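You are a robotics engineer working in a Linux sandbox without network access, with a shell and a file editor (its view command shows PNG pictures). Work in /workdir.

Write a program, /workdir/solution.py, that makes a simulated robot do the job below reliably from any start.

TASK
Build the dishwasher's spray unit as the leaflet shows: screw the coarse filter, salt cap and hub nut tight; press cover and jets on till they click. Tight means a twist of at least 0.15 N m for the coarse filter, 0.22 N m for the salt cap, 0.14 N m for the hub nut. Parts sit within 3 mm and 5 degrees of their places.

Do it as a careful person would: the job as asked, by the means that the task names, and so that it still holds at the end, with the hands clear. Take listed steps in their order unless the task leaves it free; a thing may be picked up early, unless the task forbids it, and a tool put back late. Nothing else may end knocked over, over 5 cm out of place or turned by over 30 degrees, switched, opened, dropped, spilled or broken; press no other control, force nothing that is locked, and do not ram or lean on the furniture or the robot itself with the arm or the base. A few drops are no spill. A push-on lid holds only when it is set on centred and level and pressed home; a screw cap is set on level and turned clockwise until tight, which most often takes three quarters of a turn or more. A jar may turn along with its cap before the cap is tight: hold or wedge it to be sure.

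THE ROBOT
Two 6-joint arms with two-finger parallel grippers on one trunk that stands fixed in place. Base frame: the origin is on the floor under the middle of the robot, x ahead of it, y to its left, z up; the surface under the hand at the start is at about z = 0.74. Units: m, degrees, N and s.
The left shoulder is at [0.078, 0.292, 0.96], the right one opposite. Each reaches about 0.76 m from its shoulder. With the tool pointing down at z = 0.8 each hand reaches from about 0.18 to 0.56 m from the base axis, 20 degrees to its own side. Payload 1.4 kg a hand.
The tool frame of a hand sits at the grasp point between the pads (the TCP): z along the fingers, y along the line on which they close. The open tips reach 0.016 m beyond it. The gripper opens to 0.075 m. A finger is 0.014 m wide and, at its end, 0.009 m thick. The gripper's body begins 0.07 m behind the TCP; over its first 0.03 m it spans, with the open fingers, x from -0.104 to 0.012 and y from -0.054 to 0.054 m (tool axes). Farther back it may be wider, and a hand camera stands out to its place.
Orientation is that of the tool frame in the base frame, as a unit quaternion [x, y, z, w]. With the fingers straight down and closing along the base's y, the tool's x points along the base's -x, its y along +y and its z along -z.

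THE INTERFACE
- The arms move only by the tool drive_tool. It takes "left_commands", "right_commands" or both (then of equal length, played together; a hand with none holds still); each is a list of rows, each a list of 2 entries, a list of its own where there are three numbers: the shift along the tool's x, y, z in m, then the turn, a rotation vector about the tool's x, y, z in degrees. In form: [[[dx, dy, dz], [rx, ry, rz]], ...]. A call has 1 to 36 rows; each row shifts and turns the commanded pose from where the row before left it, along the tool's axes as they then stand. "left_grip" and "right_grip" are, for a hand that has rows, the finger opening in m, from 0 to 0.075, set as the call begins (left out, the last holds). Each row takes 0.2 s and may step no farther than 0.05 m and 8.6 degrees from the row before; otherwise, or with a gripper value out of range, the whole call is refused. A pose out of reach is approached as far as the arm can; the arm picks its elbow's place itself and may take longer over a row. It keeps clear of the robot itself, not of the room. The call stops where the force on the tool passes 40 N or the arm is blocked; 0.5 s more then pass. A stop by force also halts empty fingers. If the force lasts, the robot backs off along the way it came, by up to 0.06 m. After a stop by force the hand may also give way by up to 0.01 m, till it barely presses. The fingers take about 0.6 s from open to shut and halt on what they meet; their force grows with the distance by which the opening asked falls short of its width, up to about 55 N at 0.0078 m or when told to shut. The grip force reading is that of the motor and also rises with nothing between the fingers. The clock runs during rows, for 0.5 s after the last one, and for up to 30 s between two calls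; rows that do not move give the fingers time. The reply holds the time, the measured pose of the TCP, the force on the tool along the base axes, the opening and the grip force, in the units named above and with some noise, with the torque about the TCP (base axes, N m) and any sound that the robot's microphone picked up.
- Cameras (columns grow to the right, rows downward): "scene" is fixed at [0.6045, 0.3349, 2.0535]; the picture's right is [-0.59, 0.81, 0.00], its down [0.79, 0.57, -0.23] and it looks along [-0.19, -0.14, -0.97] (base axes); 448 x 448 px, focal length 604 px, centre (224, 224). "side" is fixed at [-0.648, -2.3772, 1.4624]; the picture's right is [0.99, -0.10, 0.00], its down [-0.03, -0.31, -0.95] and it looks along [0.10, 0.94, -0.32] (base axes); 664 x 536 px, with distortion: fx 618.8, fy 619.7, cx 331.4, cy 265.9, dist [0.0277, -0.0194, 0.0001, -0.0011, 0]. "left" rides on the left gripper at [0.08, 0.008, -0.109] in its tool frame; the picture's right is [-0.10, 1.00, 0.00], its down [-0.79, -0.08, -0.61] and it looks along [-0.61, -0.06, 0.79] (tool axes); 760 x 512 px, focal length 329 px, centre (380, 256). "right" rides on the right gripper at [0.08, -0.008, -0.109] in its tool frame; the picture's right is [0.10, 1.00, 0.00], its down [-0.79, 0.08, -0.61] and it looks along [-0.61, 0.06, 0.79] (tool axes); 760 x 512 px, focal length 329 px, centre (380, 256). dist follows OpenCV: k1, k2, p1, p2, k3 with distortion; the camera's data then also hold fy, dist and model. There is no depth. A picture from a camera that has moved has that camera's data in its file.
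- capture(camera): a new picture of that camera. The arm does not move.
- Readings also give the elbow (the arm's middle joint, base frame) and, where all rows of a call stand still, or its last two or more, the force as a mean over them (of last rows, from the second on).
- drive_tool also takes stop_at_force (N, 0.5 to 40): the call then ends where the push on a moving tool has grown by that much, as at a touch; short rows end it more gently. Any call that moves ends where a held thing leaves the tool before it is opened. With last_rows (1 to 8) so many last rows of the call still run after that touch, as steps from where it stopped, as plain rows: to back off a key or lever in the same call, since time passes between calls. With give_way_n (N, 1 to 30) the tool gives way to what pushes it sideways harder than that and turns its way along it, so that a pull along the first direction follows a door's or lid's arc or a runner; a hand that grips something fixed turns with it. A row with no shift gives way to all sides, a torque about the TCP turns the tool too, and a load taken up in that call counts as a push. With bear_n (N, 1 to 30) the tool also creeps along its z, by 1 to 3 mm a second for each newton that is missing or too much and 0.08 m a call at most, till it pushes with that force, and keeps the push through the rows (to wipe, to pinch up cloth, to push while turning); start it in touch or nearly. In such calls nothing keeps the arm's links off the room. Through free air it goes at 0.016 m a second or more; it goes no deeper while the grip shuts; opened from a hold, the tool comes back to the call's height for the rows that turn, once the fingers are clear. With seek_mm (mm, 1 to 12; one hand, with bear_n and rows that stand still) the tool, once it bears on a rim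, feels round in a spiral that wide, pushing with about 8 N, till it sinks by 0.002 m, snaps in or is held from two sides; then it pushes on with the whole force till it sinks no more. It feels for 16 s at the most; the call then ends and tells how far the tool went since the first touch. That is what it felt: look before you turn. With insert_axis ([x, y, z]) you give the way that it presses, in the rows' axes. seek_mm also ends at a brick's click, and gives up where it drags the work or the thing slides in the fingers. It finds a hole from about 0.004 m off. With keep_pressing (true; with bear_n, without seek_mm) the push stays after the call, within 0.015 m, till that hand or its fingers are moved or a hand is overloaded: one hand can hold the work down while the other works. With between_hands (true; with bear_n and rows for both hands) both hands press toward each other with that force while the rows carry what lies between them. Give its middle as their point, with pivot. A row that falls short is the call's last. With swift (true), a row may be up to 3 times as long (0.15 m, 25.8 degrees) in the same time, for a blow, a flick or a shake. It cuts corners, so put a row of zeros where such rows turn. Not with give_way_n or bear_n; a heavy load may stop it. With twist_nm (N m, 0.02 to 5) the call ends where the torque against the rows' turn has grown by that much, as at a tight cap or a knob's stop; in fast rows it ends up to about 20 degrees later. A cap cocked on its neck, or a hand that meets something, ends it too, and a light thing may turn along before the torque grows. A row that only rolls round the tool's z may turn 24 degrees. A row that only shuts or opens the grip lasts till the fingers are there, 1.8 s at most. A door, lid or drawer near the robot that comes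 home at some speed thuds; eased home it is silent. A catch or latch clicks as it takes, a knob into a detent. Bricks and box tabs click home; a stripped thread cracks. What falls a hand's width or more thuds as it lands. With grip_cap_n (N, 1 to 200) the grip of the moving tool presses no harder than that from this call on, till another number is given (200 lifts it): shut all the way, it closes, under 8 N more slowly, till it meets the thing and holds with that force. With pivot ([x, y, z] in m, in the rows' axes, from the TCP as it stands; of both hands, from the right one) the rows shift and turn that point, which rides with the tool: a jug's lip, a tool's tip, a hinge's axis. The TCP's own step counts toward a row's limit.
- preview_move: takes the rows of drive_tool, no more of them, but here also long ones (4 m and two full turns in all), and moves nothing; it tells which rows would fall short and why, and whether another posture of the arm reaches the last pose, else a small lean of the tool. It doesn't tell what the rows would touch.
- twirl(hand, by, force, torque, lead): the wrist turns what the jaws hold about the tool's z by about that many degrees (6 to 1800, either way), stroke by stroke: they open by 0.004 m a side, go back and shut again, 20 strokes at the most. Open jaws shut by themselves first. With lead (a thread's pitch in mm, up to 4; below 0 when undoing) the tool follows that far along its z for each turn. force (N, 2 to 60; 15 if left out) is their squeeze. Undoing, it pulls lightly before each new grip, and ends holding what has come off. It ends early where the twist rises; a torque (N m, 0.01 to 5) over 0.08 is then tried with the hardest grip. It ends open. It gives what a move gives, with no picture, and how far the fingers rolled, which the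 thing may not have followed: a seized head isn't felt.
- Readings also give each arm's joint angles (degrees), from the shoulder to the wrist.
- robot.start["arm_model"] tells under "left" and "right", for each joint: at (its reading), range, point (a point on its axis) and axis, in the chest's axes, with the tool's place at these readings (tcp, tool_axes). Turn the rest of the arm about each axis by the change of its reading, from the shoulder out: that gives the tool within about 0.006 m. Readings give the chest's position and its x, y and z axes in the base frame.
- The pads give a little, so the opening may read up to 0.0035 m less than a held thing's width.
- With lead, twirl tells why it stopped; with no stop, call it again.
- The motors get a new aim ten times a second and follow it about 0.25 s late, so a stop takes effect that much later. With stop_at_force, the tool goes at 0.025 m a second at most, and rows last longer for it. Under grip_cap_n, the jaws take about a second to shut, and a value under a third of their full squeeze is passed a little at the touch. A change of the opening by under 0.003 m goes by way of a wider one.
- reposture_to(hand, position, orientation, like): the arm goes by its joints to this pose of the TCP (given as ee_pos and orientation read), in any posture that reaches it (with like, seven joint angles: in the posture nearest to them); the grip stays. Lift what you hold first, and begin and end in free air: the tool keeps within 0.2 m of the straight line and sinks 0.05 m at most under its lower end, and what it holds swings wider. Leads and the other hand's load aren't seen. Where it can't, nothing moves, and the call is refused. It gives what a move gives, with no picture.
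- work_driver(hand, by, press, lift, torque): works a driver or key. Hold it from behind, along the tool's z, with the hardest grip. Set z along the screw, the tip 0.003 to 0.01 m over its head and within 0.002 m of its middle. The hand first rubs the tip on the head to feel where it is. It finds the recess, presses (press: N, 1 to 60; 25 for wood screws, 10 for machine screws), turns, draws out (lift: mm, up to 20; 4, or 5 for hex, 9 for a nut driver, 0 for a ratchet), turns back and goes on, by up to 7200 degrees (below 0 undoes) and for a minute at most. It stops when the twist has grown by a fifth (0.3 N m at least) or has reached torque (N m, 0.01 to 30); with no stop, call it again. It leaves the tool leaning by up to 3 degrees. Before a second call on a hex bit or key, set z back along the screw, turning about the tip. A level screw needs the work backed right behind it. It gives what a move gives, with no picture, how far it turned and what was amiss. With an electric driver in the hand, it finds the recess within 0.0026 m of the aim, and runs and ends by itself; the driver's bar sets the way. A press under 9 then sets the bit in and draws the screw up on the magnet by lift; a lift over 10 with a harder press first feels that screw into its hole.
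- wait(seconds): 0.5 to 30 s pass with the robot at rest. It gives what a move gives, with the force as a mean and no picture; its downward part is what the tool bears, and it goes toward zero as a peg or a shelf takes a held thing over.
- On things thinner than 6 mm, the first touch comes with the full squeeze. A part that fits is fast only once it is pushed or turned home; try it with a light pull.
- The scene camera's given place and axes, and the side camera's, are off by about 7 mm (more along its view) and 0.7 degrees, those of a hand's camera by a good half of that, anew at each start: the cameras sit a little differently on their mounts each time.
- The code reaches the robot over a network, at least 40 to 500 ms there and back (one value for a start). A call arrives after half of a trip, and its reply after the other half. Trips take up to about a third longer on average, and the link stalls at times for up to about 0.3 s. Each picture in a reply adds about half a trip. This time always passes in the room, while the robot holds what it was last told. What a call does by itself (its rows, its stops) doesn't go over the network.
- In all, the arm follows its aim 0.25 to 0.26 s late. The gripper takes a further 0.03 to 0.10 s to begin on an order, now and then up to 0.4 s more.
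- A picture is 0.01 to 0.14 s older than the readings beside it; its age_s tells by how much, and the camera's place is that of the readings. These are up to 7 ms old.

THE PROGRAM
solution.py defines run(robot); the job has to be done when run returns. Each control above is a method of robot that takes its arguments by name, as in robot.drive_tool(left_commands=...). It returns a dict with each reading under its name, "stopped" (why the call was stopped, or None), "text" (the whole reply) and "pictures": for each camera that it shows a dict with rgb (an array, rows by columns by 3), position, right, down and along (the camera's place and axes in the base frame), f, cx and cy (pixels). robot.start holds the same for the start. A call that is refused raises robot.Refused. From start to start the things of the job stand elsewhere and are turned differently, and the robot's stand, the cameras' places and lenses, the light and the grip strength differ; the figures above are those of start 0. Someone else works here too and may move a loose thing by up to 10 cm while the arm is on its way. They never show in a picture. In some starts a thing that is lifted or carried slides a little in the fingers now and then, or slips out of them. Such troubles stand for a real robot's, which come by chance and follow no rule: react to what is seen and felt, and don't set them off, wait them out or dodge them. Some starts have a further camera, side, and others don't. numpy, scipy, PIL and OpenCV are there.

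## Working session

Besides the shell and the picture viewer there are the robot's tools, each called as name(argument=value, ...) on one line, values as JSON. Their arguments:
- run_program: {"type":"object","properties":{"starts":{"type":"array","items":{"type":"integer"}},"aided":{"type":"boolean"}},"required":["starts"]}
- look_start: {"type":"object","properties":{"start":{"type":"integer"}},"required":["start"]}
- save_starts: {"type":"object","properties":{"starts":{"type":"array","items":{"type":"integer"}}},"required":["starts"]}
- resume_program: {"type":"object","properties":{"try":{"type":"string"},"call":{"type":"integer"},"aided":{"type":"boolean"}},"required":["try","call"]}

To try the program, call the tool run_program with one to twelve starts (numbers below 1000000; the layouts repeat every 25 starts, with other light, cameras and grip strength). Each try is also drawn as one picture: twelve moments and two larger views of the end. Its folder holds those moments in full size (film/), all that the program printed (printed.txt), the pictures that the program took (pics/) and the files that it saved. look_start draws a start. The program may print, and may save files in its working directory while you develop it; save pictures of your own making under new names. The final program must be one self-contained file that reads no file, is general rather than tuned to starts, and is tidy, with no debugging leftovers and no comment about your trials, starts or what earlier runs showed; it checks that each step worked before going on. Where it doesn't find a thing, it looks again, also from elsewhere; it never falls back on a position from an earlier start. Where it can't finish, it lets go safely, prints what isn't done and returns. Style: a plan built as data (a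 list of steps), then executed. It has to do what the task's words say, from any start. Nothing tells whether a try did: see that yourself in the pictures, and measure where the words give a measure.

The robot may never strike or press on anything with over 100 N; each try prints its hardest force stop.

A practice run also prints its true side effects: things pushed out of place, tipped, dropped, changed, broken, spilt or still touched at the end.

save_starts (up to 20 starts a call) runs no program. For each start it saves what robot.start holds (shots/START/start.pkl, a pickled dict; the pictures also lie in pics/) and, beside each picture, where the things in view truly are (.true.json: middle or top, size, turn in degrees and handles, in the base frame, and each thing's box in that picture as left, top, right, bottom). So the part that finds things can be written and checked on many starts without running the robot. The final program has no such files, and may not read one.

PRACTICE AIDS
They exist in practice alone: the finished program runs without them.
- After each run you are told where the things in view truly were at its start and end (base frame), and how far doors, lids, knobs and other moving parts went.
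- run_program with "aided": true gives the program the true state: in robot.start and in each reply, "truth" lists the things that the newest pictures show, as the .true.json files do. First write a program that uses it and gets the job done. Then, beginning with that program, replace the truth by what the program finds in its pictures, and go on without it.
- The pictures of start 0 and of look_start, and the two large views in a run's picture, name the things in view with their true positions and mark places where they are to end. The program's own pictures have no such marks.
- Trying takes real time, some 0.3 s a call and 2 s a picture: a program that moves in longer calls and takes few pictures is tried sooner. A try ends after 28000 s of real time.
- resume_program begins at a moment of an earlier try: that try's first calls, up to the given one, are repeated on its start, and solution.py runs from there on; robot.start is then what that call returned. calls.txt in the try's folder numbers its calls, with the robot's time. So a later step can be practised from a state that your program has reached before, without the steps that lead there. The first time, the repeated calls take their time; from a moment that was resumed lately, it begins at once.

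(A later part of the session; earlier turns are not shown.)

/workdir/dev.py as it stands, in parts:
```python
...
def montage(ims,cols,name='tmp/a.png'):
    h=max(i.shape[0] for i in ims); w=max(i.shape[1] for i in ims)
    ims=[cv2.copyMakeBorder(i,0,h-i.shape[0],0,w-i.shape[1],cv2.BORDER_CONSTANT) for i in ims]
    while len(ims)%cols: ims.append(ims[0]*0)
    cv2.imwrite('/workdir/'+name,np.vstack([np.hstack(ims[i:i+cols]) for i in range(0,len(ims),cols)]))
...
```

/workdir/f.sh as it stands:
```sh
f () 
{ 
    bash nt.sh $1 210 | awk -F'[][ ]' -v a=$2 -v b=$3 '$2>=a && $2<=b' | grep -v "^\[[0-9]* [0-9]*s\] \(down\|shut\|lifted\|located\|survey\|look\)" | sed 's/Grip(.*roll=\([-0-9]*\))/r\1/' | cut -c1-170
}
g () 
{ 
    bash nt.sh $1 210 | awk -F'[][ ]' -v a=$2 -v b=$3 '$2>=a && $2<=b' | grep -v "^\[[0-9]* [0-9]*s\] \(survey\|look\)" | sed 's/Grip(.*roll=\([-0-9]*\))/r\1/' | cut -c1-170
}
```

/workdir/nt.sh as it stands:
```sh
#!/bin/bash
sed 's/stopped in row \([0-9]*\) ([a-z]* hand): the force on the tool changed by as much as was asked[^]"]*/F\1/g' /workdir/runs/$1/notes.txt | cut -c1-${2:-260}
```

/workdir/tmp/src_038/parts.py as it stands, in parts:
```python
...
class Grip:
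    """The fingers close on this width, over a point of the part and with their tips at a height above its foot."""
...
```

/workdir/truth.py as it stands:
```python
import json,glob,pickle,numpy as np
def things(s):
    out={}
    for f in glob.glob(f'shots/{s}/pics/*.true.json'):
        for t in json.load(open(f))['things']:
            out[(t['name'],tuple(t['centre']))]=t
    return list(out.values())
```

run_program(starts=[125,131,135,147,126,128,129,130,133,141,142,145])

```text
start 125: the program ran to its end; ended at 1704 s after 935 calls; force stops 0; side effects: none; picture: runs/038_start125/film.png
truly, at the start (base frame, m): drain valve middle [0.528, 0.185, 0.751], turned -108.0 degrees; mesh plate middle [0.327, 0.44, 0.749], turned 82.0 degrees; fine filter middle [0.56, 0.123, 0.773], turned -91.0 degrees; salt seal middle [0.475, 0.031, 0.756], turned -110.0 degrees; bearing washer middle [0.45, -0.038, 0.757], turned -110.0 degrees; spray arm middle [0.567, 0.403, 0.749], turned -94.0 degrees; pump cover middle [0.362, -0.021, 0.748], turned 89.0 degrees; coarse filter middle [0.568, 0.035, 0.768], turned -178.0 degrees; salt cap middle [0.589, -0.092, 0.75], turned -110.0 degrees; hub nut middle [0.478, 0.198, 0.749], turned 10.0 degrees; orange jet middle [0.267, 0.227, 0.748], turned 7.0 degrees; orange jet middle [0.379, 0.048, 0.748], turned 151.0 degrees; white jet middle [0.361, -0.149, 0.746], turned -124.0 degrees; white jet middle [0.308, 0.021, 0.746], turned -19.0 degrees; crumb catcher middle [0.31, -0.225, 0.765], turned -90.0 degrees; washer rest middle [0.464, 0.001, 0.747], turned -110.0 degrees
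truly, at the end (base frame, m): drain valve middle [0.324, 0.225, 0.792], turned -119.0 degrees; mesh plate middle [0.36, 0.235, 0.824], turned -90.0 degrees; fine filter middle [0.36, 0.28, 0.793], turned -62.0 degrees; salt seal middle [0.359, 0.108, 0.817], turned -45.0 degrees; bearing washer middle [0.36, 0.185, 0.841], turned 161.0 degrees; spray arm middle [0.36, 0.185, 0.853], turned -91.0 degrees; pump cover middle [0.324, 0.225, 0.803], turned -157.0 degrees; coarse filter middle [0.36, 0.28, 0.814], turned 177.0 degrees; salt cap middle [0.36, 0.107, 0.83], turned 20.0 degrees; hub nut middle [0.36, 0.185, 0.87], turned -80.0 degrees; orange jet middle [0.358, 0.055, 0.864], turned 168.0 degrees; white jet middle [0.361, 0.257, 0.863], turned 170.0 degrees; white jet middle [0.359, 0.113, 0.863], turned 106.0 degrees; trap bottom middle [0.31, -0.315, 0.768], turned -78.0 degrees; trap body middle [0.418, -0.275, 0.779], turned 80.0 degrees; crumb catcher middle [0.31, -0.225, 0.765], turned -90.0 degrees
Mishap at 'lay drain valve': the fingers met something beside it.
Mishap at 'press orange jet': it is not where it was.
The spray unit is built.

start 131: the program ran to its end; ended at 1561 s after 680 calls; force stops 0; side effects: none; picture: runs/038_start131/film.png
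truly, at the start (base frame, m): drain valve middle [0.437, -0.167, 0.751], turned 162.0 degrees; mesh plate middle [0.356, 0.356, 0.749], turned 105.0 degrees; fine filter middle [0.447, 0.065, 0.773], turned 50.0 degrees; salt seal middle [0.319, -0.094, 0.756], turned -82.0 degrees; bearing washer middle [0.33, -0.167, 0.757], turned -82.0 degrees; spray arm middle [0.508, 0.293, 0.749], turned 83.0 degrees; pump cover middle [0.548, 0.073, 0.748], turned -2.0 degrees; coarse filter middle [0.457, -0.072, 0.768], turned -112.0 degrees; salt cap middle [0.528, -0.231, 0.75], turned 22.0 degrees; hub nut middle [0.241, -0.086, 0.749], turned -42.0 degrees; orange jet middle [0.209, 0.14, 0.748], turned -46.0 degrees; white jet middle [0.24, -0.24, 0.746], turned -26.0 degrees; white jet middle [0.296, -0.244, 0.746], turned 90.0 degrees; washer rest middle [0.324, -0.125, 0.747], turned -82.0 degrees; crumb catcher middle [0.26, -0.325, 0.765], turned -90.0 degrees; trap body middle [0.368, -0.375, 0.779], turned 80.0 degrees
truly, at the end (base frame, m): drain valve middle [0.274, 0.125, 0.792], turned -125.0 degrees; mesh plate middle [0.31, 0.136, 0.824], turned -90.0 degrees; fine filter middle [0.254, 0.277, 0.768], turned 95.0 degrees; salt seal middle [0.319, -0.094, 0.756], turned -82.0 degrees; bearing washer middle [0.33, -0.167, 0.757], turned -82.0 degrees; spray arm middle [0.508, 0.293, 0.749], turned 83.0 degrees; pump cover middle [0.274, 0.125, 0.803], turned -44.0 degrees; coarse filter middle [0.457, -0.072, 0.768], turned -112.0 degrees; salt cap middle [0.528, -0.231, 0.75], turned 22.0 degrees; hub nut middle [0.241, -0.086, 0.749], turned -42.0 degrees; orange jet middle [0.51, -0.005, 0.748], turned 28.0 degrees; white jet middle [0.24,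 -0.24, 0.746], turned -26.0 degrees; white jet middle [0.296, -0.244, 0.746], turned 90.0 degrees; trap bottom middle [0.26, -0.415, 0.768], turned -78.0 degrees; crumb catcher middle [0.26, -0.325, 0.765], turned -90.0 degrees; trap body middle [0.368, -0.375, 0.779], turned 80.0 degrees
Mishap at 'make room on the bench': the cup is held up.
Mishap at 'make room on the bench': the left hand was stopped on its way: stopped in row 11 (left hand): the held thing left the tool; the commanded pose is now the measured one.
Mishap at 'lay fine filter': it is nowhere to be seen.
Mishap at 'lay fine filter': it is nowhere to be seen.
Mishap at 'lay fine filter': it is nowhere to be seen.
Gave up at 'lay fine filter'. Not done: lay fine filter, screw coarse filter, lay salt seal, screw salt cap, lay bearing washer, lay spray arm, screw hub nut, align spray arm, press orange jet, press orange jet, press white jet, press white jet, align spray arm, check spray arm, align spray arm

start 135: the program ran to its end; ended at 3120 s after 1589 calls; force stops 7, the hardest at 46 N; side effects: none; picture: runs/038_start135/film.png
truly, at the start (base frame, m): drain valve middle [0.285, -0.24, 0.751], turned -15.0 degrees; mesh plate middle [0.34, 0.334, 0.749], turned 161.0 degrees; fine filter middle [0.441, 0.086, 0.773], turned -139.0 degrees; salt seal middle [0.308, -0.109, 0.756], turned -92.0 degrees; bearing washer middle [0.305, -0.183, 0.757], turned -92.0 degrees; spray arm middle [0.51, 0.322, 0.749], turned -92.0 degrees; pump cover middle [0.194, -0.176, 0.748], turned 90.0 degrees; coarse filter middle [0.498, -0.097, 0.768], turned -112.0 degrees; salt cap middle [0.505, -0.229, 0.75], turned -172.0 degrees; hub nut middle [0.444, -0.305, 0.749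], turned 99.0 degrees; orange jet middle [0.225, -0.043, 0.748], turned -107.0 degrees; orange jet middle [0.183, 0.124, 0.748], turned -26.0 degrees; white jet middle [0.379, -0.054, 0.746], turned 158.0 degrees; white jet middle [0.391, -0.206, 0.746], turned 88.0 degrees; crumb catcher middle [0.26, -0.325, 0.765], turned -90.0 degrees; trap body middle [0.368, -0.375, 0.779], turned 80.0 degrees
truly, at the end (base frame, m): drain valve middle [0.274, 0.126, 0.792], turned 40.0 degrees; mesh plate middle [0.31, 0.136, 0.824], turned -90.0 degrees; fine filter middle [0.31, 0.18, 0.793], turned 95.0 degrees; salt seal middle [0.31, 0.006, 0.817], turned 46.0 degrees; bearing washer middle [0.31, 0.085, 0.841], turned -2.0 degrees; spray arm middle [0.311, 0.085, 0.853], turned 91.0 degrees; coarse filter middle [0.31, 0.18, 0.814], turned -27.0 degrees; salt cap middle [0.31, 0.007, 0.83], turned -164.0 degrees; hub nut middle [0.31, 0.085, 0.87], turned 24.0 degrees; orange jet middle [0.313, -0.045, 0.864], turned 81.0 degrees; orange jet middle [0.201, 0.193, 0.748], turned -57.0 degrees; white jet middle [0.379, -0.054, 0.746], turned 158.0 degrees; white jet middle [0.391, -0.206, 0.746], turned 88.0 degrees; trap bottom middle [0.26, -0.415, 0.768], turned -78.0 degrees; crumb catcher middle [0.26, -0.325, 0.765], turned -90.0 degrees; trap body middle [0.368, -0.375, 0.779], turned 80.0 degrees
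Mishap at 'press pump cover': the fingers did not close on it.
Mishap at 'press pump cover': it is not where it was.
Mishap at 'press pump cover': it does not go home.
Mishap at 'press pump cover': it does not go home.
Mishap at 'press pump cover': it does not go home.
Mishap at 'make room on the bench': the cup is held up.
Mishap at 'make room on the bench': the cup is held up.
Mishap at 'make room on the bench': the cup is held up.
Mishap at 'make room on the bench': the cup is held up.
Mishap at 'make room on the bench': the cup is held up.
Mishap at 'make room on the bench': the cup is held up.
Mishap at 'make room on the bench': the cup is held up.
Mishap at 'make room on the bench': the cup is held up.
Mishap at 'lay fine filter': it is nowhere to be seen.
Mishap at 'screw coarse filter': it is not where it was.
Mishap at 'press orange jet': no hand can bring it to its place.
Mishap at 'press orange jet': no hand can bring it to its place.
Mishap at 'press orange jet': no hand can bring it to its place.
Mishap at 'press orange jet': no hand can bring it to its place.
Mishap at 'press orange jet': no hand can bring it to its place.
Mishap at 'press orange jet': no hand can bring it to its place.
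Mishap at 'press orange jet': no hand can bring it to its place.
Mishap at 'press orange jet': no hand can bring it to its place.
Gave up at 'press orange jet'. Not done: press orange jet, press white jet, press white jet, align spray arm, check spray arm, align spray arm

start 147: the program ran to its end; ended at 3292 s after 1864 calls; force stops 2, the hardest at 42 N; side effects: none; picture: runs/038_start147/film.png
truly, at the start (base frame, m): drain valve middle [0.398, -0.325, 0.751], turned -132.0 degrees; mesh plate middle [0.638, 0.017, 0.749], turned -41.0 degrees; fine filter middle [0.485, -0.404, 0.773], turned 143.0 degrees; salt seal middle [0.357, -0.376, 0.756], turned -127.0 degrees; bearing washer middle [0.312, -0.435, 0.757], turned -127.0 degrees; spray arm middle [0.72, -0.12, 0.749], turned -131.0 degrees; pump cover middle [0.194, -0.401, 0.748], turned 115.0 degrees; coarse filter middle [0.281, -0.215, 0.768], turned -143.0 degrees; salt cap middle [0.282, -0.518, 0.75], turned 71.0 degrees; hub nut middle [0.348, -0.559, 0.749], turned 110.0 degrees; orange jet middle [0.406, -0.052, 0.748], turned -120.0 degrees; orange jet middle [0.546, -0.28, 0.748], turned 84.0 degrees; white jet middle [0.379, -0.488, 0.746], turned -47.0 degrees; washer rest middle [0.337, -0.401, 0.747], turned -127.0 degrees; leaflet middle [0.702, -0.411, 0.873], turned -135.0 degrees; trap body middle [0.136, -0.525, 0.779], turned 35.0 degrees
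truly, at the end (base frame, m): mesh plate middle [0.456, -0.124, 0.824], turned -135.0 degrees; fine filter middle [0.488, -0.092, 0.793], turned 101.0 degrees; salt seal middle [0.365, -0.214, 0.817], turned -80.0 degrees; bearing washer middle [0.421, -0.159, 0.841], turned 59.0 degrees; spray arm middle [0.421, -0.159, 0.853], turned -53.0 degrees; pump cover middle [0.424, -0.105, 0.803], turned 121.0 degrees; coarse filter middle [0.488, -0.092, 0.814], turned 12.0 degrees; salt cap middle [0.366, -0.214, 0.83], turned 92.0 degrees; hub nut middle [0.421, -0.159, 0.87], turned 138.0 degrees; orange jet middle [0.484, 0.06, 0.748], turned -117.0 degrees; white jet middle [0.286, -0.345, 0.746], turned 72.0 degrees; white jet middle [0.379, -0.488, 0.746], turned -47.0 degrees; washer rest middle [0.338, -0.401, 0.747], turned -128.0 degrees; trap body middle [0.136, -0.525, 0.779], turned 35.0 degrees; trap bottom middle [0.032, -0.477, 0.768], turned -123.0 degrees; large seal middle [0.208, -0.614, 0.758], turned -139.0 degrees
Mishap at 'lay mesh plate': the fingers met something beside it.
Mishap at 'screw coarse filter': it is not where it was.
Mishap at 'lay spray arm': the fingers met something beside it.
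Mishap at 'screw hub nut': the fingers did not close on it.
Mishap at 'screw hub nut': it is not where it was.
Mishap at 'screw hub nut': the fingers met something beside it.
Mishap at 'screw hub nut': the fingers met something beside it.
Mishap at 'screw hub nut': the fingers did not close on it.
Mishap at 'screw hub nut': it is not where it was.
Mishap at 'press orange jet': it is not where it was.
Mishap at 'press orange jet': it does not go home.
Mishap at 'press orange jet': it does not go home.
Mishap at 'press orange jet': it does not go home.
Mishap at 'press orange jet': it does not go home.
Mishap at 'press orange jet': it is not where it was.
Mishap at 'press orange jet': it does not go home.
Mishap at 'press orange jet': it does not go home.
Gave up at 'press orange jet'. Not done: press orange jet, press orange jet, press white jet, press white jet, align spray arm, check spray arm, align spray arm

start 126: the program ran to its end; ended at 1619 s after 800 calls; force stops 0; side effects: none; picture: runs/038_start126/film.png
truly, at the start (base frame, m): drain valve middle [0.272, -0.008, 0.751], turned 61.0 degrees; mesh plate middle [0.338, 0.47, 0.749], turned -82.0 degrees; fine filter middle [0.552, 0.206, 0.773], turned 139.0 degrees; salt seal middle [0.45, -0.017, 0.756], turned -87.0 degrees; bearing washer middle [0.453, -0.091, 0.757], turned -87.0 degrees; spray arm middle [0.529, 0.435, 0.749], turned -64.0 degrees; pump cover middle [0.301, -0.12, 0.748], turned 168.0 degrees; coarse filter middle [0.554, 0.107, 0.768], turned 135.0 degrees; salt cap middle [0.557, -0.191, 0.75], turned -4.0 degrees; hub nut middle [0.372, -0.069, 0.749], turned -85.0 degrees; orange jet middle [0.297, 0.044, 0.748], turned 178.0 degrees;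 orange jet middle [0.502, -0.144, 0.748], turned -20.0 degrees; white jet middle [0.536, -0.093, 0.746], turned 106.0 degrees; white jet middle [0.45, -0.143, 0.746], turned -108.0 degrees; crumb catcher middle [0.31, -0.225, 0.765], turned -90.0 degrees; trap body middle [0.418, -0.275, 0.779], turned 80.0 degrees
truly, at the end (base frame, m): mesh plate middle [0.36, 0.235, 0.824], turned -90.0 degrees; fine filter middle [0.36, 0.28, 0.793], turned -102.0 degrees; salt seal middle [0.36, 0.107, 0.817], turned -9.0 degrees; spray arm middle [0.359, 0.185, 0.853], turned 90.0 degrees; pump cover middle [0.324, 0.225, 0.803], turned 11.0 degrees; coarse filter middle [0.36, 0.28, 0.814], turned -3.0 degrees; salt cap middle [0.36, 0.107, 0.83], turned 75.0 degrees; hub nut middle [0.36, 0.185, 0.87], turned -73.0 degrees; orange jet middle [0.359, 0.055, 0.864], turned 165.0 degrees; orange jet middle [0.359, 0.315, 0.864], turned 142.0 degrees; white jet middle [0.359, 0.257, 0.862], turned -31.0 degrees; white jet middle [0.359, 0.113, 0.862], turned 168.0 degrees; trap bottom middle [0.31, -0.315, 0.768], turned -78.0 degrees; crumb catcher middle [0.31, -0.225, 0.765], turned -90.0 degrees; trap body middle [0.418, -0.275, 0.779], turned 80.0 degrees; cone washer middle [0.535, -0.375, 0.752], turned -90.0 degrees
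The spray unit is built.

start 128: the program ran to its end; ended at 1946 s after 1007 calls; force stops 0; side effects: none; picture: runs/038_start128/film.png
truly, at the start (base frame, m): drain valve middle [0.361, -0.09, 0.751], turned -130.0 degrees; mesh plate middle [0.456, 0.338, 0.749], turned 143.0 degrees; fine filter middle [0.657, -0.059, 0.773], turned 36.0 degrees; salt seal middle [0.529, -0.067, 0.756], turned -91.0 degrees; bearing washer middle [0.527, -0.14, 0.757], turned -91.0 degrees; spray arm middle [0.67, 0.254, 0.749], turned 85.0 degrees; pump cover middle [0.395, -0.237, 0.748], turned 26.0 degrees; coarse filter middle [0.568, 0.049, 0.768], turned 175.0 degrees; salt cap middle [0.489, -0.216, 0.75], turned 132.0 degrees; hub nut middle [0.414, -0.112, 0.749], turned -97.0 degrees; orange jet middle [0.439, -0.045, 0.748], turned -69.0 degrees; orange jet middle [0.576, -0.298, 0.748], turned 156.0 degrees; white jet middle [0.505, -0.294, 0.746], turned 9.0 degrees; white jet middle [0.335, 0.065, 0.746], turned -119.0 degrees; crumb catcher middle [0.41, -0.325, 0.765], turned -90.0 degrees; trap bottom middle [0.41, -0.415, 0.768], turned -78.0 degrees
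truly, at the end (base frame, m): drain valve middle [0.423, 0.125, 0.792], turned 83.0 degrees; mesh plate middle [0.46, 0.134, 0.824], turned -90.0 degrees; fine filter middle [0.46, 0.18, 0.793], turned 58.0 degrees; salt seal middle [0.46, 0.007, 0.817], turned -75.0 degrees; bearing washer middle [0.46, 0.085, 0.841], turned -122.0 degrees; spray arm middle [0.46, 0.086, 0.853], turned 90.0 degrees; pump cover middle [0.424, 0.125, 0.803], turned 175.0 degrees; coarse filter middle [0.46, 0.18, 0.814], turned -21.0 degrees; salt cap middle [0.46, 0.007, 0.83], turned -150.0 degrees; hub nut middle [0.46, 0.085, 0.87], turned -43.0 degrees; orange jet middle [0.459, 0.216, 0.864], turned 58.0 degrees; orange jet middle [0.461, -0.044, 0.864], turned -17.0 degrees; white jet middle [0.46, 0.158, 0.862], turned -9.0 degrees; white jet middle [0.461, 0.014, 0.863], turned -108.0 degrees; trap bottom middle [0.41, -0.415, 0.768], turned -78.0 degrees; crumb catcher middle [0.41, -0.325, 0.765], turned -90.0 degrees
The spray unit is built.

start 129: the program ran to its end; ended at 2190 s after 1151 calls; force stops 0; side effects: none; picture: runs/038_start129/film.png
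truly, at the start (base frame, m): drain valve middle [0.26, -0.131, 0.751], turned -138.0 degrees; mesh plate middle [0.285, 0.321, 0.749], turned -16.0 degrees; fine filter middle [0.533, -0.076, 0.773], turned -32.0 degrees; salt seal middle [0.285, -0.215, 0.756], turned -93.0 degrees; bearing washer middle [0.281, -0.289, 0.757], turned -93.0 degrees; spray arm middle [0.457, 0.194, 0.749], turned -82.0 degrees; pump cover middle [0.481, 0.002, 0.748], turned 100.0 degrees; coarse filter middle [0.551, 0.174, 0.768], turned -2.0 degrees; salt cap middle [0.51, -0.178, 0.75], turned 68.0 degrees; hub nut middle [0.45, -0.299, 0.749], turned -78.0 degrees; orange jet middle [0.213, 0.09, 0.748], turned 85.0 degrees; orange jet middle [0.314, -0.148, 0.748], turned 128.0 degrees; white jet middle [0.212, -0.197, 0.746], turned 97.0 degrees; white jet middle [0.204, 0.02, 0.746], turned 69.0 degrees; washer rest middle [0.283, -0.247, 0.747], turned -93.0 degrees; crumb catcher middle [0.26, -0.375, 0.765], turned -90.0 degrees
truly, at the end (base frame, m): mesh plate middle [0.309, 0.086, 0.824], turned -90.0 degrees; fine filter middle [0.309, 0.13, 0.793], turned 173.0 degrees; salt seal middle [0.31, -0.043, 0.817], turned -34.0 degrees; spray arm middle [0.309, 0.035, 0.853], turned -91.0 degrees; pump cover middle [0.274, 0.075, 0.803], turned 88.0 degrees; coarse filter middle [0.31, 0.13, 0.814], turned 147.0 degrees; salt cap middle [0.31, -0.043, 0.83], turned 139.0 degrees; hub nut middle [0.31, 0.035, 0.87], turned 38.0 degrees; orange jet middle [0.311, 0.165, 0.864], turned -3.0 degrees; orange jet middle [0.308, -0.095, 0.864], turned -143.0 degrees; white jet middle [0.31, 0.107, 0.863], turned 121.0 degrees; white jet middle [0.308, -0.037, 0.862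], turned 88.0 degrees; crumb catcher middle [0.26, -0.375, 0.765], turned -90.0 degrees; trap bottom middle [0.26, -0.465, 0.768], turned -78.0 degrees; trap body middle [0.368, -0.425, 0.779], turned 80.0 degrees; washer rest middle [0.282, -0.25, 0.747], turned -95.0 degrees
Mishap at 'make room on the bench': the cup is held up.
Mishap at 'make room on the bench': the cup is held up.
Mishap at 'make room on the bench': the cup is held up.
Mishap at 'make room on the bench': the cup is held up.
Mishap at 'press orange jet': it is not where it was.
Mishap at 'press white jet': it is not where it was.
The spray unit is built.

start 130: the program ran to its end; ended at 1816 s after 935 calls; force stops 0; side effects: none; picture: runs/038_start130/film.png
truly, at the start (base frame, m): drain valve middle [0.331, -0.068, 0.751], turned 39.0 degrees; mesh plate middle [0.351, 0.391, 0.749], turned 98.0 degrees; fine filter middle [0.579, -0.078, 0.773], turned -37.0 degrees; salt seal middle [0.403, -0.072, 0.756], turned -76.0 degrees; bearing washer middle [0.421, -0.144, 0.757], turned -76.0 degrees; spray arm middle [0.538, 0.342, 0.749], turned 83.0 degrees; pump cover middle [0.459, 0.154, 0.748], turned 38.0 degrees; coarse filter middle [0.533, 0.1, 0.768], turned 3.0 degrees; salt cap middle [0.522, -0.226, 0.75], turned -137.0 degrees; hub nut middle [0.326, -0.179, 0.749], turned -78.0 degrees; orange jet middle [0.334, -0.016, 0.748], turned -27.0 degrees; orange jet middle [0.277, 0.182, 0.748], turned -4.0 degrees; white jet middle [0.538, 0.036, 0.746], turned -120.0 degrees; white jet middle [0.43, -0.203, 0.746], turned 49.0 degrees; crumb catcher middle [0.31, -0.275, 0.765], turned -90.0 degrees; washer rest middle [0.41, -0.103, 0.747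], turned -76.0 degrees
truly, at the end (base frame, m): drain valve middle [0.324, 0.175, 0.792], turned -103.0 degrees; mesh plate middle [0.36, 0.185, 0.824], turned -90.0 degrees; fine filter middle [0.36, 0.23, 0.793], turned 109.0 degrees; salt seal middle [0.359, 0.057, 0.817], turned -112.0 degrees; bearing washer middle [0.36, 0.135, 0.841], turned -105.0 degrees; spray arm middle [0.36, 0.135, 0.853], turned 90.0 degrees; coarse filter middle [0.36, 0.23, 0.814], turned 165.0 degrees; salt cap middle [0.36, 0.057, 0.83], turned -55.0 degrees; hub nut middle [0.36, 0.135, 0.87], turned 133.0 degrees; orange jet middle [0.361, 0.265, 0.864], turned -153.0 degrees; orange jet middle [0.359, 0.006, 0.864], turned -147.0 degrees; white jet middle [0.359, 0.063, 0.862], turned 176.0 degrees; white jet middle [0.36, 0.207, 0.862], turned 39.0 degrees; trap bottom middle [0.31, -0.365, 0.768], turned -78.0 degrees; crumb catcher middle [0.31, -0.275, 0.765], turned -90.0 degrees; trap body middle [0.418, -0.325, 0.779], turned 80.0 degrees
Mishap at 'press pump cover': the fingers met something beside it.
Mishap at 'press white jet': it is not where it was.
Mishap at 'press white jet': it is not where it was.
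The spray unit is built.

start 133: the program ran to its end; ended at 1753 s after 806 calls; force stops 0; side effects: none; picture: runs/038_start133/film.png
truly, at the start (base frame, m): drain valve middle [0.405, 0.048, 0.751], turned -141.0 degrees; mesh plate middle [0.446, 0.451, 0.749], turned 108.0 degrees; fine filter middle [0.643, 0.191, 0.773], turned 87.0 degrees; salt seal middle [0.492, -0.012, 0.756], turned -80.0 degrees; bearing washer middle [0.504, -0.085, 0.757], turned -80.0 degrees; spray arm middle [0.627, 0.423, 0.749], turned -93.0 degrees; pump cover middle [0.46, -0.179, 0.748], turned -37.0 degrees; coarse filter middle [0.605, -0.162, 0.768], turned 25.0 degrees; salt cap middle [0.545, 0.279, 0.75], turned 84.0 degrees; hub nut middle [0.583, -0.034, 0.749], turned -122.0 degrees; orange jet middle [0.429, -0.08, 0.748], turned 84.0 degrees; orange jet middle [0.428, -0.026, 0.748], turned 62.0 degrees; white jet middle [0.371, -0.173, 0.746], turned 29.0 degrees; white jet middle [0.502, 0.156, 0.746], turned 23.0 degrees; trap bottom middle [0.36, -0.315, 0.768], turned -78.0 degrees; trap body middle [0.468, -0.275, 0.779], turned 80.0 degrees
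truly, at the end (base frame, m): mesh plate middle [0.41, 0.234, 0.824], turned -90.0 degrees; fine filter middle [0.409, 0.28, 0.793], turned 93.0 degrees; salt seal middle [0.41, 0.107, 0.817], turned -76.0 degrees; bearing washer middle [0.41, 0.186, 0.841], turned -50.0 degrees; spray arm middle [0.364, 0.327, 0.829], turned 70.0 degrees; coarse filter middle [0.41, 0.28, 0.814], turned -3.0 degrees; salt cap middle [0.41, 0.107, 0.83], turned 9.0 degrees; hub nut middle [0.583, -0.034, 0.749], turned -122.0 degrees; orange jet middle [0.429, -0.08, 0.748], turned 84.0 degrees; orange jet middle [0.428, -0.026, 0.748], turned 62.0 degrees; white jet middle [0.371, -0.173, 0.746], turned 29.0 degrees; white jet middle [0.297, 0.463, 0.746], turned 47.0 degrees; trap bottom middle [0.36, -0.315, 0.768], turned -78.0 degrees; crumb catcher middle [0.36, -0.225, 0.765], turned -90.0 degrees; trap body middle [0.468, -0.275, 0.779], turned 80.0 degrees; cone washer middle [0.585, -0.375, 0.752], turned -90.0 degrees
Mishap at 'lay spray arm': the left hand was stopped on its way: stopped in row 14 (left hand): the held thing left the tool; the commanded pose is now the measured one.
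Mishap at 'lay spray arm': it is nowhere to be seen.
Mishap at 'lay spray arm': it is nowhere to be seen.
Mishap at 'lay spray arm': it is nowhere to be seen.
Gave up at 'lay spray arm'. Not done: lay spray arm, screw hub nut, align spray arm, press orange jet, press orange jet, press white jet, press white jet, align spray arm, check spray arm, align spray arm

start 141: the program ran to its end; ended at 2244 s after 912 calls; force stops 0; side effects: none; picture: runs/038_start141/film.png
truly, at the start (base frame, m): drain valve middle [0.644, -0.033, 0.751], turned 168.0 degrees; mesh plate middle [0.52, 0.42, 0.749], turned 87.0 degrees; fine filter middle [0.58, -0.102, 0.773], turned -68.0 degrees; salt seal middle [0.491, -0.052, 0.756], turned -97.0 degrees; bearing washer middle [0.482, -0.125, 0.757], turned -97.0 degrees; spray arm middle [0.664, 0.339, 0.749], turned -86.0 degrees; pump cover middle [0.675, -0.09, 0.748], turned 5.0 degrees; coarse filter middle [0.4, -0.071, 0.768], turned 173.0 degrees; salt cap middle [0.581, 0.157, 0.75], turned -69.0 degrees; hub nut middle [0.329, -0.208, 0.749], turned -87.0 degrees; orange jet middle [0.462, -0.181, 0.748], turned 100.0 degrees; orange jet middle [0.348, 0.011, 0.748], turned 107.0 degrees; white jet middle [0.383, -0.193, 0.746], turned -159.0 degrees; white jet middle [0.376, -0.129, 0.746], turned 105.0 degrees; crumb catcher middle [0.41, -0.275, 0.765], turned -90.0 degrees; washer rest middle [0.488, -0.084, 0.747], turned -97.0 degrees
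truly, at the end (base frame, m): mesh plate middle [0.52, 0.42, 0.749], turned 87.0 degrees; fine filter middle [0.58, -0.102, 0.773], turned -68.0 degrees; salt seal middle [0.491, -0.052, 0.756], turned -97.0 degrees; bearing washer middle [0.482, -0.125, 0.757], turned -97.0 degrees; spray arm middle [0.664, 0.339, 0.749], turned -86.0 degrees; pump cover middle [0.439, -0.184, 0.756], turned -22.0 degrees; coarse filter middle [0.4, -0.071, 0.768], turned 173.0 degrees; hub nut middle [0.329, -0.208, 0.749], turned -87.0 degrees; orange jet middle [0.459, -0.175, 0.748], turned 97.0 degrees; orange jet middle [0.348, 0.011, 0.748], turned 107.0 degrees; white jet middle [0.383, -0.193, 0.746], turned -159.0 degrees; white jet middle [0.376, -0.129, 0.746], turned 105.0 degrees; trap bottom middle [0.41, -0.365, 0.768], turned -78.0 degrees; crumb catcher middle [0.41, -0.275, 0.765], turned -90.0 degrees; trap body middle [0.518, -0.325, 0.779], turned 80.0 degrees
Mishap at 'lay drain valve': the fingers did not close on it.
Mishap at 'lay drain valve': it is not where it was.
Mishap at 'lay drain valve': it does not go home.
Mishap at 'press pump cover': it slipped from the fingers.
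Mishap at 'press pump cover': it is not where it was.
Mishap at 'press pump cover': it is not where it was.
Mishap at 'press pump cover': it is not where it was.
Mishap at 'press pump cover': it is not where it was.
Mishap at 'press pump cover': it is not where it was.
Mishap at 'press pump cover': it is not where it was.
Mishap at 'press pump cover': it is not where it was.
Gave up at 'press pump cover'. Not done: press pump cover, lay mesh plate, lay fine filter, screw coarse filter, lay salt seal, screw salt cap, lay bearing washer, lay spray arm, screw hub nut, align spray arm, press orange jet, press orange jet, press white jet, press white jet, align spray arm, check spray arm, align spray arm

start 142: the program ran to its end; ended at 1742 s after 982 calls; force stops 0; side effects: none; picture: runs/038_start142/film.png
truly, at the start (base frame, m): drain valve middle [0.456, -0.05, 0.751], turned 99.0 degrees; mesh plate middle [0.398, 0.452, 0.749], turned 77.0 degrees; fine filter middle [0.628, 0.093, 0.773], turned 168.0 degrees; salt seal middle [0.53, -0.05, 0.756], turned -87.0 degrees; bearing washer middle [0.533, -0.124, 0.757], turned -87.0 degrees; spray arm middle [0.615, 0.397, 0.749], turned -100.0 degrees; pump cover middle [0.543, 0.053, 0.748], turned -93.0 degrees; coarse filter middle [0.527, 0.195, 0.768], turned -167.0 degrees; salt cap middle [0.33, 0.007, 0.75], turned 10.0 degrees; hub nut middle [0.441, -0.183, 0.749], turned -40.0 degrees; orange jet middle [0.319, 0.198, 0.748], turned -119.0 degrees; orange jet middle [0.453, -0.132, 0.748], turned -71.0 degrees; white jet middle [0.494, 0.047, 0.746], turned -36.0 degrees; white jet middle [0.308, -0.069, 0.746], turned 66.0 degrees; crumb catcher middle [0.36, -0.225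, 0.765], turned -90.0 degrees; trap bottom middle [0.36, -0.315, 0.768], turned -78.0 degrees
truly, at the end (base frame, m): drain valve middle [0.374, 0.225, 0.792], turned -33.0 degrees; mesh plate middle [0.41, 0.236, 0.824], turned -90.0 degrees; fine filter middle [0.41, 0.28, 0.793], turned -174.0 degrees; salt seal middle [0.41, 0.108, 0.817], turned -70.0 degrees; bearing washer middle [0.41, 0.185, 0.841], turned -34.0 degrees; spray arm middle [0.409, 0.185, 0.853], turned 90.0 degrees; pump cover middle [0.374, 0.225, 0.803], turned -123.0 degrees; coarse filter middle [0.41, 0.28, 0.814], turned -9.0 degrees; salt cap middle [0.41, 0.107, 0.83], turned 73.0 degrees; hub nut middle [0.41, 0.185, 0.87], turned -34.0 degrees; orange jet middle [0.41, 0.055, 0.864], turned -161.0 degrees; white jet middle [0.41, 0.113, 0.863], turned -119.0 degrees; white jet middle [0.409, 0.257, 0.863], turned 114.0 degrees; trap bottom middle [0.36, -0.315, 0.768], turned -78.0 degrees; crumb catcher middle [0.36, -0.225, 0.765], turned -90.0 degrees; trap body middle [0.468, -0.275, 0.779], turned 80.0 degrees
Mishap at 'lay spray arm': it is not where it was.
The spray unit is built.

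start 145: the program ran to its end; ended at 1801 s after 894 calls; force stops 0; side effects: none; picture: runs/038_start145/film.png
truly, at the start (base frame, m): drain valve middle [0.54, 0.177, 0.751], turned -43.0 degrees; mesh plate middle [0.445, 0.372, 0.749], turned -11.0 degrees; fine filter middle [0.579, 0.016, 0.773], turned -79.0 degrees; salt seal middle [0.471, -0.151, 0.756], turned -115.0 degrees; bearing washer middle [0.439, -0.218, 0.757], turned -115.0 degrees; spray arm middle [0.614, 0.257, 0.749], turned -93.0 degrees; pump cover middle [0.509, -0.063, 0.748], turned -124.0 degrees; coarse filter middle [0.399, -0.055, 0.768], turned 107.0 degrees; salt cap middle [0.657, -0.198, 0.75], turned -153.0 degrees; hub nut middle [0.415, -0.283, 0.749], turned -90.0 degrees; orange jet middle [0.544, -0.277, 0.748], turned 8.0 degrees; white jet middle [0.284, 0.176, 0.746], turned -88.0 degrees; white jet middle [0.322, 0.048, 0.746], turned -35.0 degrees; trap bottom middle [0.36, -0.415, 0.768], turned -78.0 degrees; crumb catcher middle [0.36, -0.325, 0.765], turned -90.0 degrees; trap body middle [0.468, -0.375, 0.779], turned 80.0 degrees
truly, at the end (base frame, m): mesh plate middle [0.409, 0.136, 0.824], turned -90.0 degrees; fine filter middle [0.41, 0.18, 0.793], turned -21.0 degrees; salt seal middle [0.41, 0.007, 0.817], turned 166.0 degrees; spray arm middle [0.409, 0.085, 0.853], turned -90.0 degrees; pump cover middle [0.374, 0.125, 0.803], turned 162.0 degrees; coarse filter middle [0.41, 0.18, 0.814], turned -22.0 degrees; salt cap middle [0.41, 0.007, 0.83], turned 28.0 degrees; hub nut middle [0.41, 0.085, 0.87], turned 96.0 degrees; orange jet middle [0.41, -0.045, 0.864], turned 20.0 degrees; white jet middle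 [0.409, 0.157, 0.862], turned 26.0 degrees; white jet middle [0.41, 0.013, 0.862], turned 90.0 degrees; trap bottom middle [0.36, -0.415, 0.768], turned -78.0 degrees; crumb catcher middle [0.36, -0.325, 0.765], turned -90.0 degrees; trap body middle [0.468, -0.375, 0.779], turned 80.0 degrees; washer rest middle [0.457, -0.18, 0.747], turned -115.0 degrees; large seal middle [0.585, -0.39, 0.758], turned -90.0 degrees
The spray unit is built.
```

```bash
cd /workdir; cat tmp/mix*.txt | grep -c .; grep -h "FAIL\|Error" tmp/mix*.txt | cut -c1-260; . f.sh; g 038_start141 0 330 | cut -c1-150
```

```text
75
11 42s >mesh:l20t34W mesh:L31t34W [ ] coarse:R6t10 salt:R6s70 >spray:r18P >hub:r9 TURN180 >orange:r10 FAIL orange jet[ -89. -275.] TURN360 FAIL white jet[ -28. -364.]
20 32s mesh:L14 [ >fine:l6 RAKE [-126.   91.] [[-111.0, 87.0], [-111.0, 87.0], [-111.0, 192.0], [-68.0, 217.0]]  ] salt:R6t10s150 FAIL white jet[-88. -37.]
19 33s >pump:r17h FAIL mesh plate[ 37. 280.] [ ] coarse:R6t10 salt:R6s70 >spray:r21t34P >hub:r14h TURN180 >orange:r14 FAIL orange jet[ -77. -356.] TURN360
22 38s >mesh:l10 [ ] >fine:l10t29 salt:R7t10s150 >bearing:r11 >hub:r9 FAIL orange jet[-86.  66.] >orange:l7 >white:r7
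15 43s >mesh:l17W mesh:L31t34W [ ] FAIL coarse filter[ 122. -197.] salt:R6s70 FAIL spray arm[192. 213.] FAIL hub nut[ -87. -315.] TURN180 >orange:r11 >orange:r14h TURN360 FAIL white jet[ -38. -366.]
20 41s mesh:L14 [ >fine:l21 RAKE [-126.   91.] [[-111.0, 87.0], [-111.0, 87.0], [-111.0, 282.0], [-86.0, 282.0]]  ] salt:R10t20 >hub:r7 FAIL white jet[-88. -37.]
21 38s >drain:r6 FAIL pump cover[96.  5.] [ ] >coarse:r5 FAIL salt cap[ 243. -186.] >bearing:r12 >spray:l14t29P >hub:r7 >orange:l20r7t43 >white:r15t39 >white:r14t43
22 27s mesh:L14 [ ] salt:R6s70 FAIL orange jet[-86.  66.] >white:r8
[46 125s] ===== drain valve 17.2 right Grip(width=0.018, height=0.014, yaws=(), xy=(0, 0), mounts=True, risk=0, roll=0, spare=0.007) tilt 39 0 [ 183.5
[53 145s] located drain valve [ 0.3  1.4 -0.   0.  -0.   0. ]
[61 157s] down [ 0.4  0.4  0.8  0.2 -0.   0. ]
[62 158s] shut 0.0163 32.0 [-0.1 -0.  -1.7  0.3  0.1  0.1]
[63 160s] lifted 0.0163 [0. 0. 0.] []
[67 168s] in hand 1.00 49 / 1.00 49 [-0.5 -0.  -0.1 -0.   0.3 -0. ] [ 0.1 -0.1 -1.  -0.1  1.8  0. ]
[69 172s] aside ["F7"] [-0.1  0.1  0.7 -0.3 -0.1  0.1]
[72 176s] ===== drain valve 5.8 left Grip(width=0.018, height=0.014, yaws=(), xy=(0, 0), mounts=True, risk=0, roll=0, spare=0.007) tilt 0 0 [-110.1  -
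[76 190s] located drain valve [-2.   1.3 -0.  -0.   0.   0. ]
[82 199s] down [ 0.1 -0.  -0.2  0.2 -0.2 -0. ]
[83 200s] shut 0.0002 0.1 [ 0.6  0.2 -0.6  0.3  0.1  0.1]
[84 201s] FAILURE lay drain valve the fingers did not close on it 
[85 204s] ===== drain valve 6.9 left Grip(width=0.018, height=0.014, yaws=(), xy=(0, 0), mounts=True, risk=0, roll=0, spare=0.007) tilt 10 0 [-112.1  
[88 208s] FAILURE lay drain valve it is not where it was 
[96 228s] ===== drain valve 6.8 left Grip(width=0.018, height=0.014, yaws=(), xy=(0, 0), mounts=True, risk=0, roll=0, spare=0.007) tilt 0 0 [-106.3   
[101 243s] located drain valve [-0.3  0.7  0.   0.  -0.  -0. ]
[114 258s] down [ 1.3 -0.6  1.   0.  -0.4  0. ]
[115 260s] shut 0.0166 32.2 [-8.8  3.2 -8.5  0.6  1.7  0. ]
[116 262s] lifted 0.0166 [0. 0. 0.] []
[120 276s] in hand 1.00 33 / 1.00 33 [-1.7 -0.1 -0.2 -0.   0.1 -0. ] [-1.7 -0.1 -0.1 -0.1  0.4 -0. ]
[120 276s] base 0.97 148 [ 0.4  1.8 -0.4 -0.1  0.1  0.2]
[126 283s] presented [ 0.1  0.1 17.1 -0.2  0.3 -0. ]
[127 284s] felt 0.001 [ 1.4 -0.2  5.9  0.1 -0.3  0.2] [-0.1, 0.2, 3.3]
[128 289s] felt 0.0015 [ 1.2 -1.   6.1 -0.3 -0.4  0.1] [2.3, 1.0, 2.8]
[129 293s] felt 0.002 [ 0.2 -0.1  5.3 -0.1  0.  -0. ] [1.4, -0.1, 1.3]
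[130 297s] felt 0.003 [-0.7  0.   2.3  0.1  0.6  0.1] [0.6, -0.8, -0.2]
[131 299s] lowered 8 ["F6"] [-1.2 -1.1 11.5  0.   0.5 -0.1] [0.7, -0.1, -0.2]
[132 300s] felt 0.001 [-0.7  0.1  6.1 -0.3  0.2  0.1] [0.8, 0.7, 4.5]
[133 305s] felt 0.0015 [-1.1 -1.4  6.1 -0.3 -0.3 -0.4] [1.1, -0.1, 1.6]
[134 309s] felt 0.002 [-0.5 -1.4  5.9  0.   0.4 -0.2] [-1.4, 0.8, 0.3]
[135 313s] felt 0.003 [-0.2 -0.4  6.  -0.4  0.1  0.1] [1.9, 0.0, 3.0]
[136 317s] felt None [-0.  -0.5  5.9  0.4  0.4  0.2] [1.1, -0.8, 2.1]
[140 322s] in hand 1.00 32 / 1.00 33 [-0.1 -0.1  0.1  0.  -0.  -0. ] [-0.2 -0.1  0.4  0.1  0.4  0. ]
[140 322s] base 0.97 148 [-0.2  0.2 -0.2 -0.1  0.1 -0.1]
[143 326s] presented [ 0.2 -0.1 17.   0.3  0.2  0.2]
[144 328s] felt 0.001 [-0.5  0.8  2.1  0.1  0.3 -0.2] [0.9, 0.0, 2.6]
[145 330s] lowered 8 ["F6"] [-1.1 -0.1 11.7 -0.4  0.5 -0.3] [-0.1, 0.4, -0.2]
[146 331s] felt 0.001 [-0.4  0.1  5.4  0.1  0.2  0.1] [-0.7, 1.2, 3.3]
[147 336s] felt 0.0015 [-0.6 -0.1  5.7 -0.  -0.2  0.2] [0.4, 0.6, 1.1]
[148 340s] felt 0.002 [ 0.2 -0.5  5.6 -0.   0.1 -0.3] [1.2, 0.3, 1.7]
[149 344s] felt 0.003 [0.5 0.4 5.8 0.1 0.  0.1] [1.1, -0.5, 1.2]
[150 348s] felt None [ 0.3  0.   5.9  0.1 -0.3  0.2] [1.7, -0.6, 2.7]
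[154 352s] in hand 1.00 33 / 1.00 33 [ 0.  -0.   0.1  0.1  0.1  0. ] [-0.3 -0.1  0.8  0.5  1.3 -0. ]
[154 352s] base 0.97 152 [ 0.1  1.5 -0.4 -0.1  0.1  0.1]
[163 362s] presented [ 0.2 -0.1 17.3 -0.   0.2 -0. ]
[164 363s] felt 0.001 [ 0.2 -0.8  2.3 -0.2 -0.2  0.2] [1.2, 0.4, 2.3]
[165 365s] lowered 8 ["F7"] [-0.9 -0.8 11.6 -0.4  0.1  0.2] [0.1, -0.1, 0.6]
[166 367s] felt 0.001 [-0.7 -0.8  5.5 -0.3 -0.2 -0.2] [-0.7, 0.4, 3.7]
[167 371s] felt 0.0015 [-0.3 -1.1  5.8 -0.2  0.2 -0. ] [1.6, -0.7, 1.6]
[168 375s] felt 0.002 [ 0.1 -0.   5.5 -0.1  0.3 -0. ] [-0.3, -0.2, 0.9]
[169 380s] felt 0.003 [ 0.  -0.5  5.5  0.2  0.2 -0.1] [1.1, -0.1, 1.3]
[170 384s] felt None [ 0.5  0.2  5.8 -0.1 -0.  -0. ] [3.7, -0.3, 1.3]
[174 388s] in hand 1.00 32 / 1.00 33 [ 0.  -0.  -0.   0.   0.1 -0. ] [-0.1 -0.1  0.4 -0.   0.8  0. ]
[174 388s] base 0.97 150 [-0.1  0.2 -0.2  0.   0.  -0. ]
[177 392s] presented [ 0.4 -0.1 17.5  0.1 -0.4 -0.2]
[178 394s] felt 0.001 [-0.2  1.   2.2  0.  -0.   0. ] [-1.4, 0.7, 2.4]
[179 396s] lowered 8 ["F7"] [-0.6  0.9 11.5 -0.7  0.2  0.1] [3.4, 0.0, -0.7]
[180 397s] felt 0.001 [-1.  -0.   5.2 -0.1  0.2  0. ] [0.6, 1.8, 7.0]
[181 401s] felt 0.0015 [-0.7 -0.5  5.6  0.7  0.  -0.3] [0.5, 0.1, 2.7]
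[182 406s] felt 0.002 [ 0.3 -1.   5.6  0.1  0.2 -0. ] [-0.6, -0.3, 1.5]
[183 410s] felt 0.003 [ 0.3 -0.5  5.7 -0.  -0.2 -0.2] [0.8, 0.8, 3.1]
[184 414s] felt None [ 0.4 -0.6  5.8 -0.3  0.2  0.2] [1.5, 0.4, 2.7]
[184 414s] FAILURE lay drain valve it does not go home 
[188 426s] in hand 1.00 32 / 1.00 33 [-0.4 -0.1  0.6  0.1 -0.5  0. ] [-1.1 -0.2  1.6  0.7 -1.  -0. ]
[190 430s] aside ["F5"] [-1.9 -0.9  1.  -0.1  0.4  0. ]
[232 533s] ===== drain valve 5.5 left Grip(width=0.018, height=0.014, yaws=(), xy=(0, 0), mounts=True, risk=0, roll=0, spare=0.007) tilt 0 0 [-111.6  
[235 543s] located drain valve [ 0.4  0.7 -0.  -0.  -0.  -0. ]
[240 550s] down [-0.4  0.2 -0.7  0.3  0.   0.3]
[241 552s] shut 0.0163 32.0 [-0.7 -0.7 -0.6  0.1  0.1  0.2]
[242 554s] lifted 0.0163 [0. 0. 0.] []
[245 561s] in hand 0.97 33 / 0.97 33 [ 0.6  0.  -0.3 -0.1  0.4 -0. ] [ 0.9  0.1 -0.5 -0.6  1.6  0. ]
[245 561s] base 0.97 149 [-0.5  0.  -0.4  0.   0.1 -0. ]
[248 565s] presented [-0.3  0.1 18.   0.2  0.1  0. ]
[249 567s] felt 0.001 [ 0.1  0.3  3.7 -0.2 -0.  -0.2] [1.7, 1.0, 2.4]
[250 571s] felt 0.0015 [ 0.6 -0.3  0.7  0.2 -0.2 -0.1] [1.4, 0.2, 0.5]
[251 574s] lowered 8 ["F8"] [-0.2  0.1  3.   0.1  0.   0. ] [-0.2, -0.4, 0.3]
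[252 576s] lowered 12 ["F9"] [-0.2 -0.4  3.1 -0.2 -0.   0. ] [2.5, 0.8, 0.7]
[257 581s] base 0.96 173 [-0.5 -0.3 -0.  -0.   0.1 -0.1]
[257 581s] mounted 1.00 32 [-0.1 -0.3  0.2  0.1 -0.  -0. ]
[257 581s] ===== pump cover 25.5 right Grip(width=0.032, height=0.007082247559909238, yaws=(), xy=(0, 0), mounts=True, risk=10.5, roll=15, spare=0.007
[264 599s] located pump cover [-1.2  1.3  0.   0.  -0.   0. ]
[269 607s] down [ 0.1 -0.1  0.3 -0.2 -0.  -0.1]
[270 608s] shut 0.0315 31.8 [ 0.9  0.3  0.5 -0.2  0.1 -0.2]
[271 610s] lifted 0.0315 [0. 0. 0.] []
[276 620s] in hand 0.23 13 / 0.29 15 [-0.6  0.2  0.   0.   0.2  0. ] [-4.3 -2.5 -8.1 -0.2 -2.7 -0. ]
[277 621s] STOP stopped in row 1 (right hand): the held thing left the tool; the commanded pose is now the measured one
[279 626s] aside [] [-0.2  0.9 -6.3  0.  -0.3 -0. ]
[279 626s] FAILURE press pump cover it slipped from the fingers 
[325 739s] ===== pump cover 14.7 left Grip(width=0.032, height=0.004, yaws=(), xy=(0, 0), mounts=True, risk=0, roll=0, spare=0.007) tilt 39 0 [ -27.7 
[329 749s] FAILURE press pump cover it is not where it was 
```

```bash
cd /workdir; cat > f.sh <<'E'
h () { awk -F'[][ ]' -v a=$2 -v b=$3 '$2>=a && $2<=b' runs/$1/notes.txt | sed 's/Grip(width=\([0-9.]*\), height=\([0-9.]\{1,6\}\)[0-9]*.*xy=\(([^)]*)\).*roll=\([-0-9]*\)[^)]*)/w\1 h\2 \3 r\4/' | cut -c1-175; }
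g () { h $1 $2 $3 | grep -v "^\[[0-9]* [0-9]*s\] \(survey\|look\)"; }
f () { g $1 $2 $3 | grep -v "^\[[0-9]* [0-9]*s\] \(down\|shut\|lifted\|located\|felt\|turned\|regripped\)"; }
E
cat > sn.py <<'E'
from dev import *
run=sys.argv[1]; fs=[]
for a in sys.argv[2:]: fs+=sorted(glob.glob(f'runs/{run}/v{int(a):04d}*'))[-1:] if a.isdigit() else []
montage([cv2.putText(cv2.imread(f),f.split('/')[-1],(4,18),0,.6,(0,0,255),2) for f in fs],3)
E
. f.sh; g 038_start141 257 420 | grep "=====\|FAIL"; g 038_start141 60 116 | grep "====="; python3 sn.py 038_start141 101 120 264 276; ls runs/038_start141/pics | tail -3
```

```text
[257 581s] ===== pump cover 25.5 right w0.032 h0.0070 (0, 0) r15 tilt 43 0 [ 214.  -226.9    0.    -0.    -0.    24. ] [  77. -360.    0.]
[279 626s] FAILURE press pump cover it slipped from the fingers 
[325 739s] ===== pump cover 14.7 left w0.032 h0.004 (0, 0) r0 tilt 39 0 [ -27.7 -342.3    0.    -0.    -0.   -42. ] [-83. 280.   0.]
[329 749s] FAILURE press pump cover it is not where it was 
[72 176s] ===== drain valve 5.8 left w0.018 h0.014 (0, 0) r0 tilt 0 0 [-110.1  -39.9    0.    -0.    -0.  -137.9] [-36.  40.  44.]
[85 204s] ===== drain valve 6.9 left w0.018 h0.014 (0, 0) r0 tilt 10 0 [-112.1  -38.6   -0.    -0.    -0.  -119.9] [-36.  40.  44.]
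[96 228s] ===== drain valve 6.8 left w0.018 h0.014 (0, 0) r0 tilt 0 0 [-106.3   59.2    0.     0.     0.  -138. ] [-36.  40.  44.]
970_right.png
974_left.json
974_left.png
```

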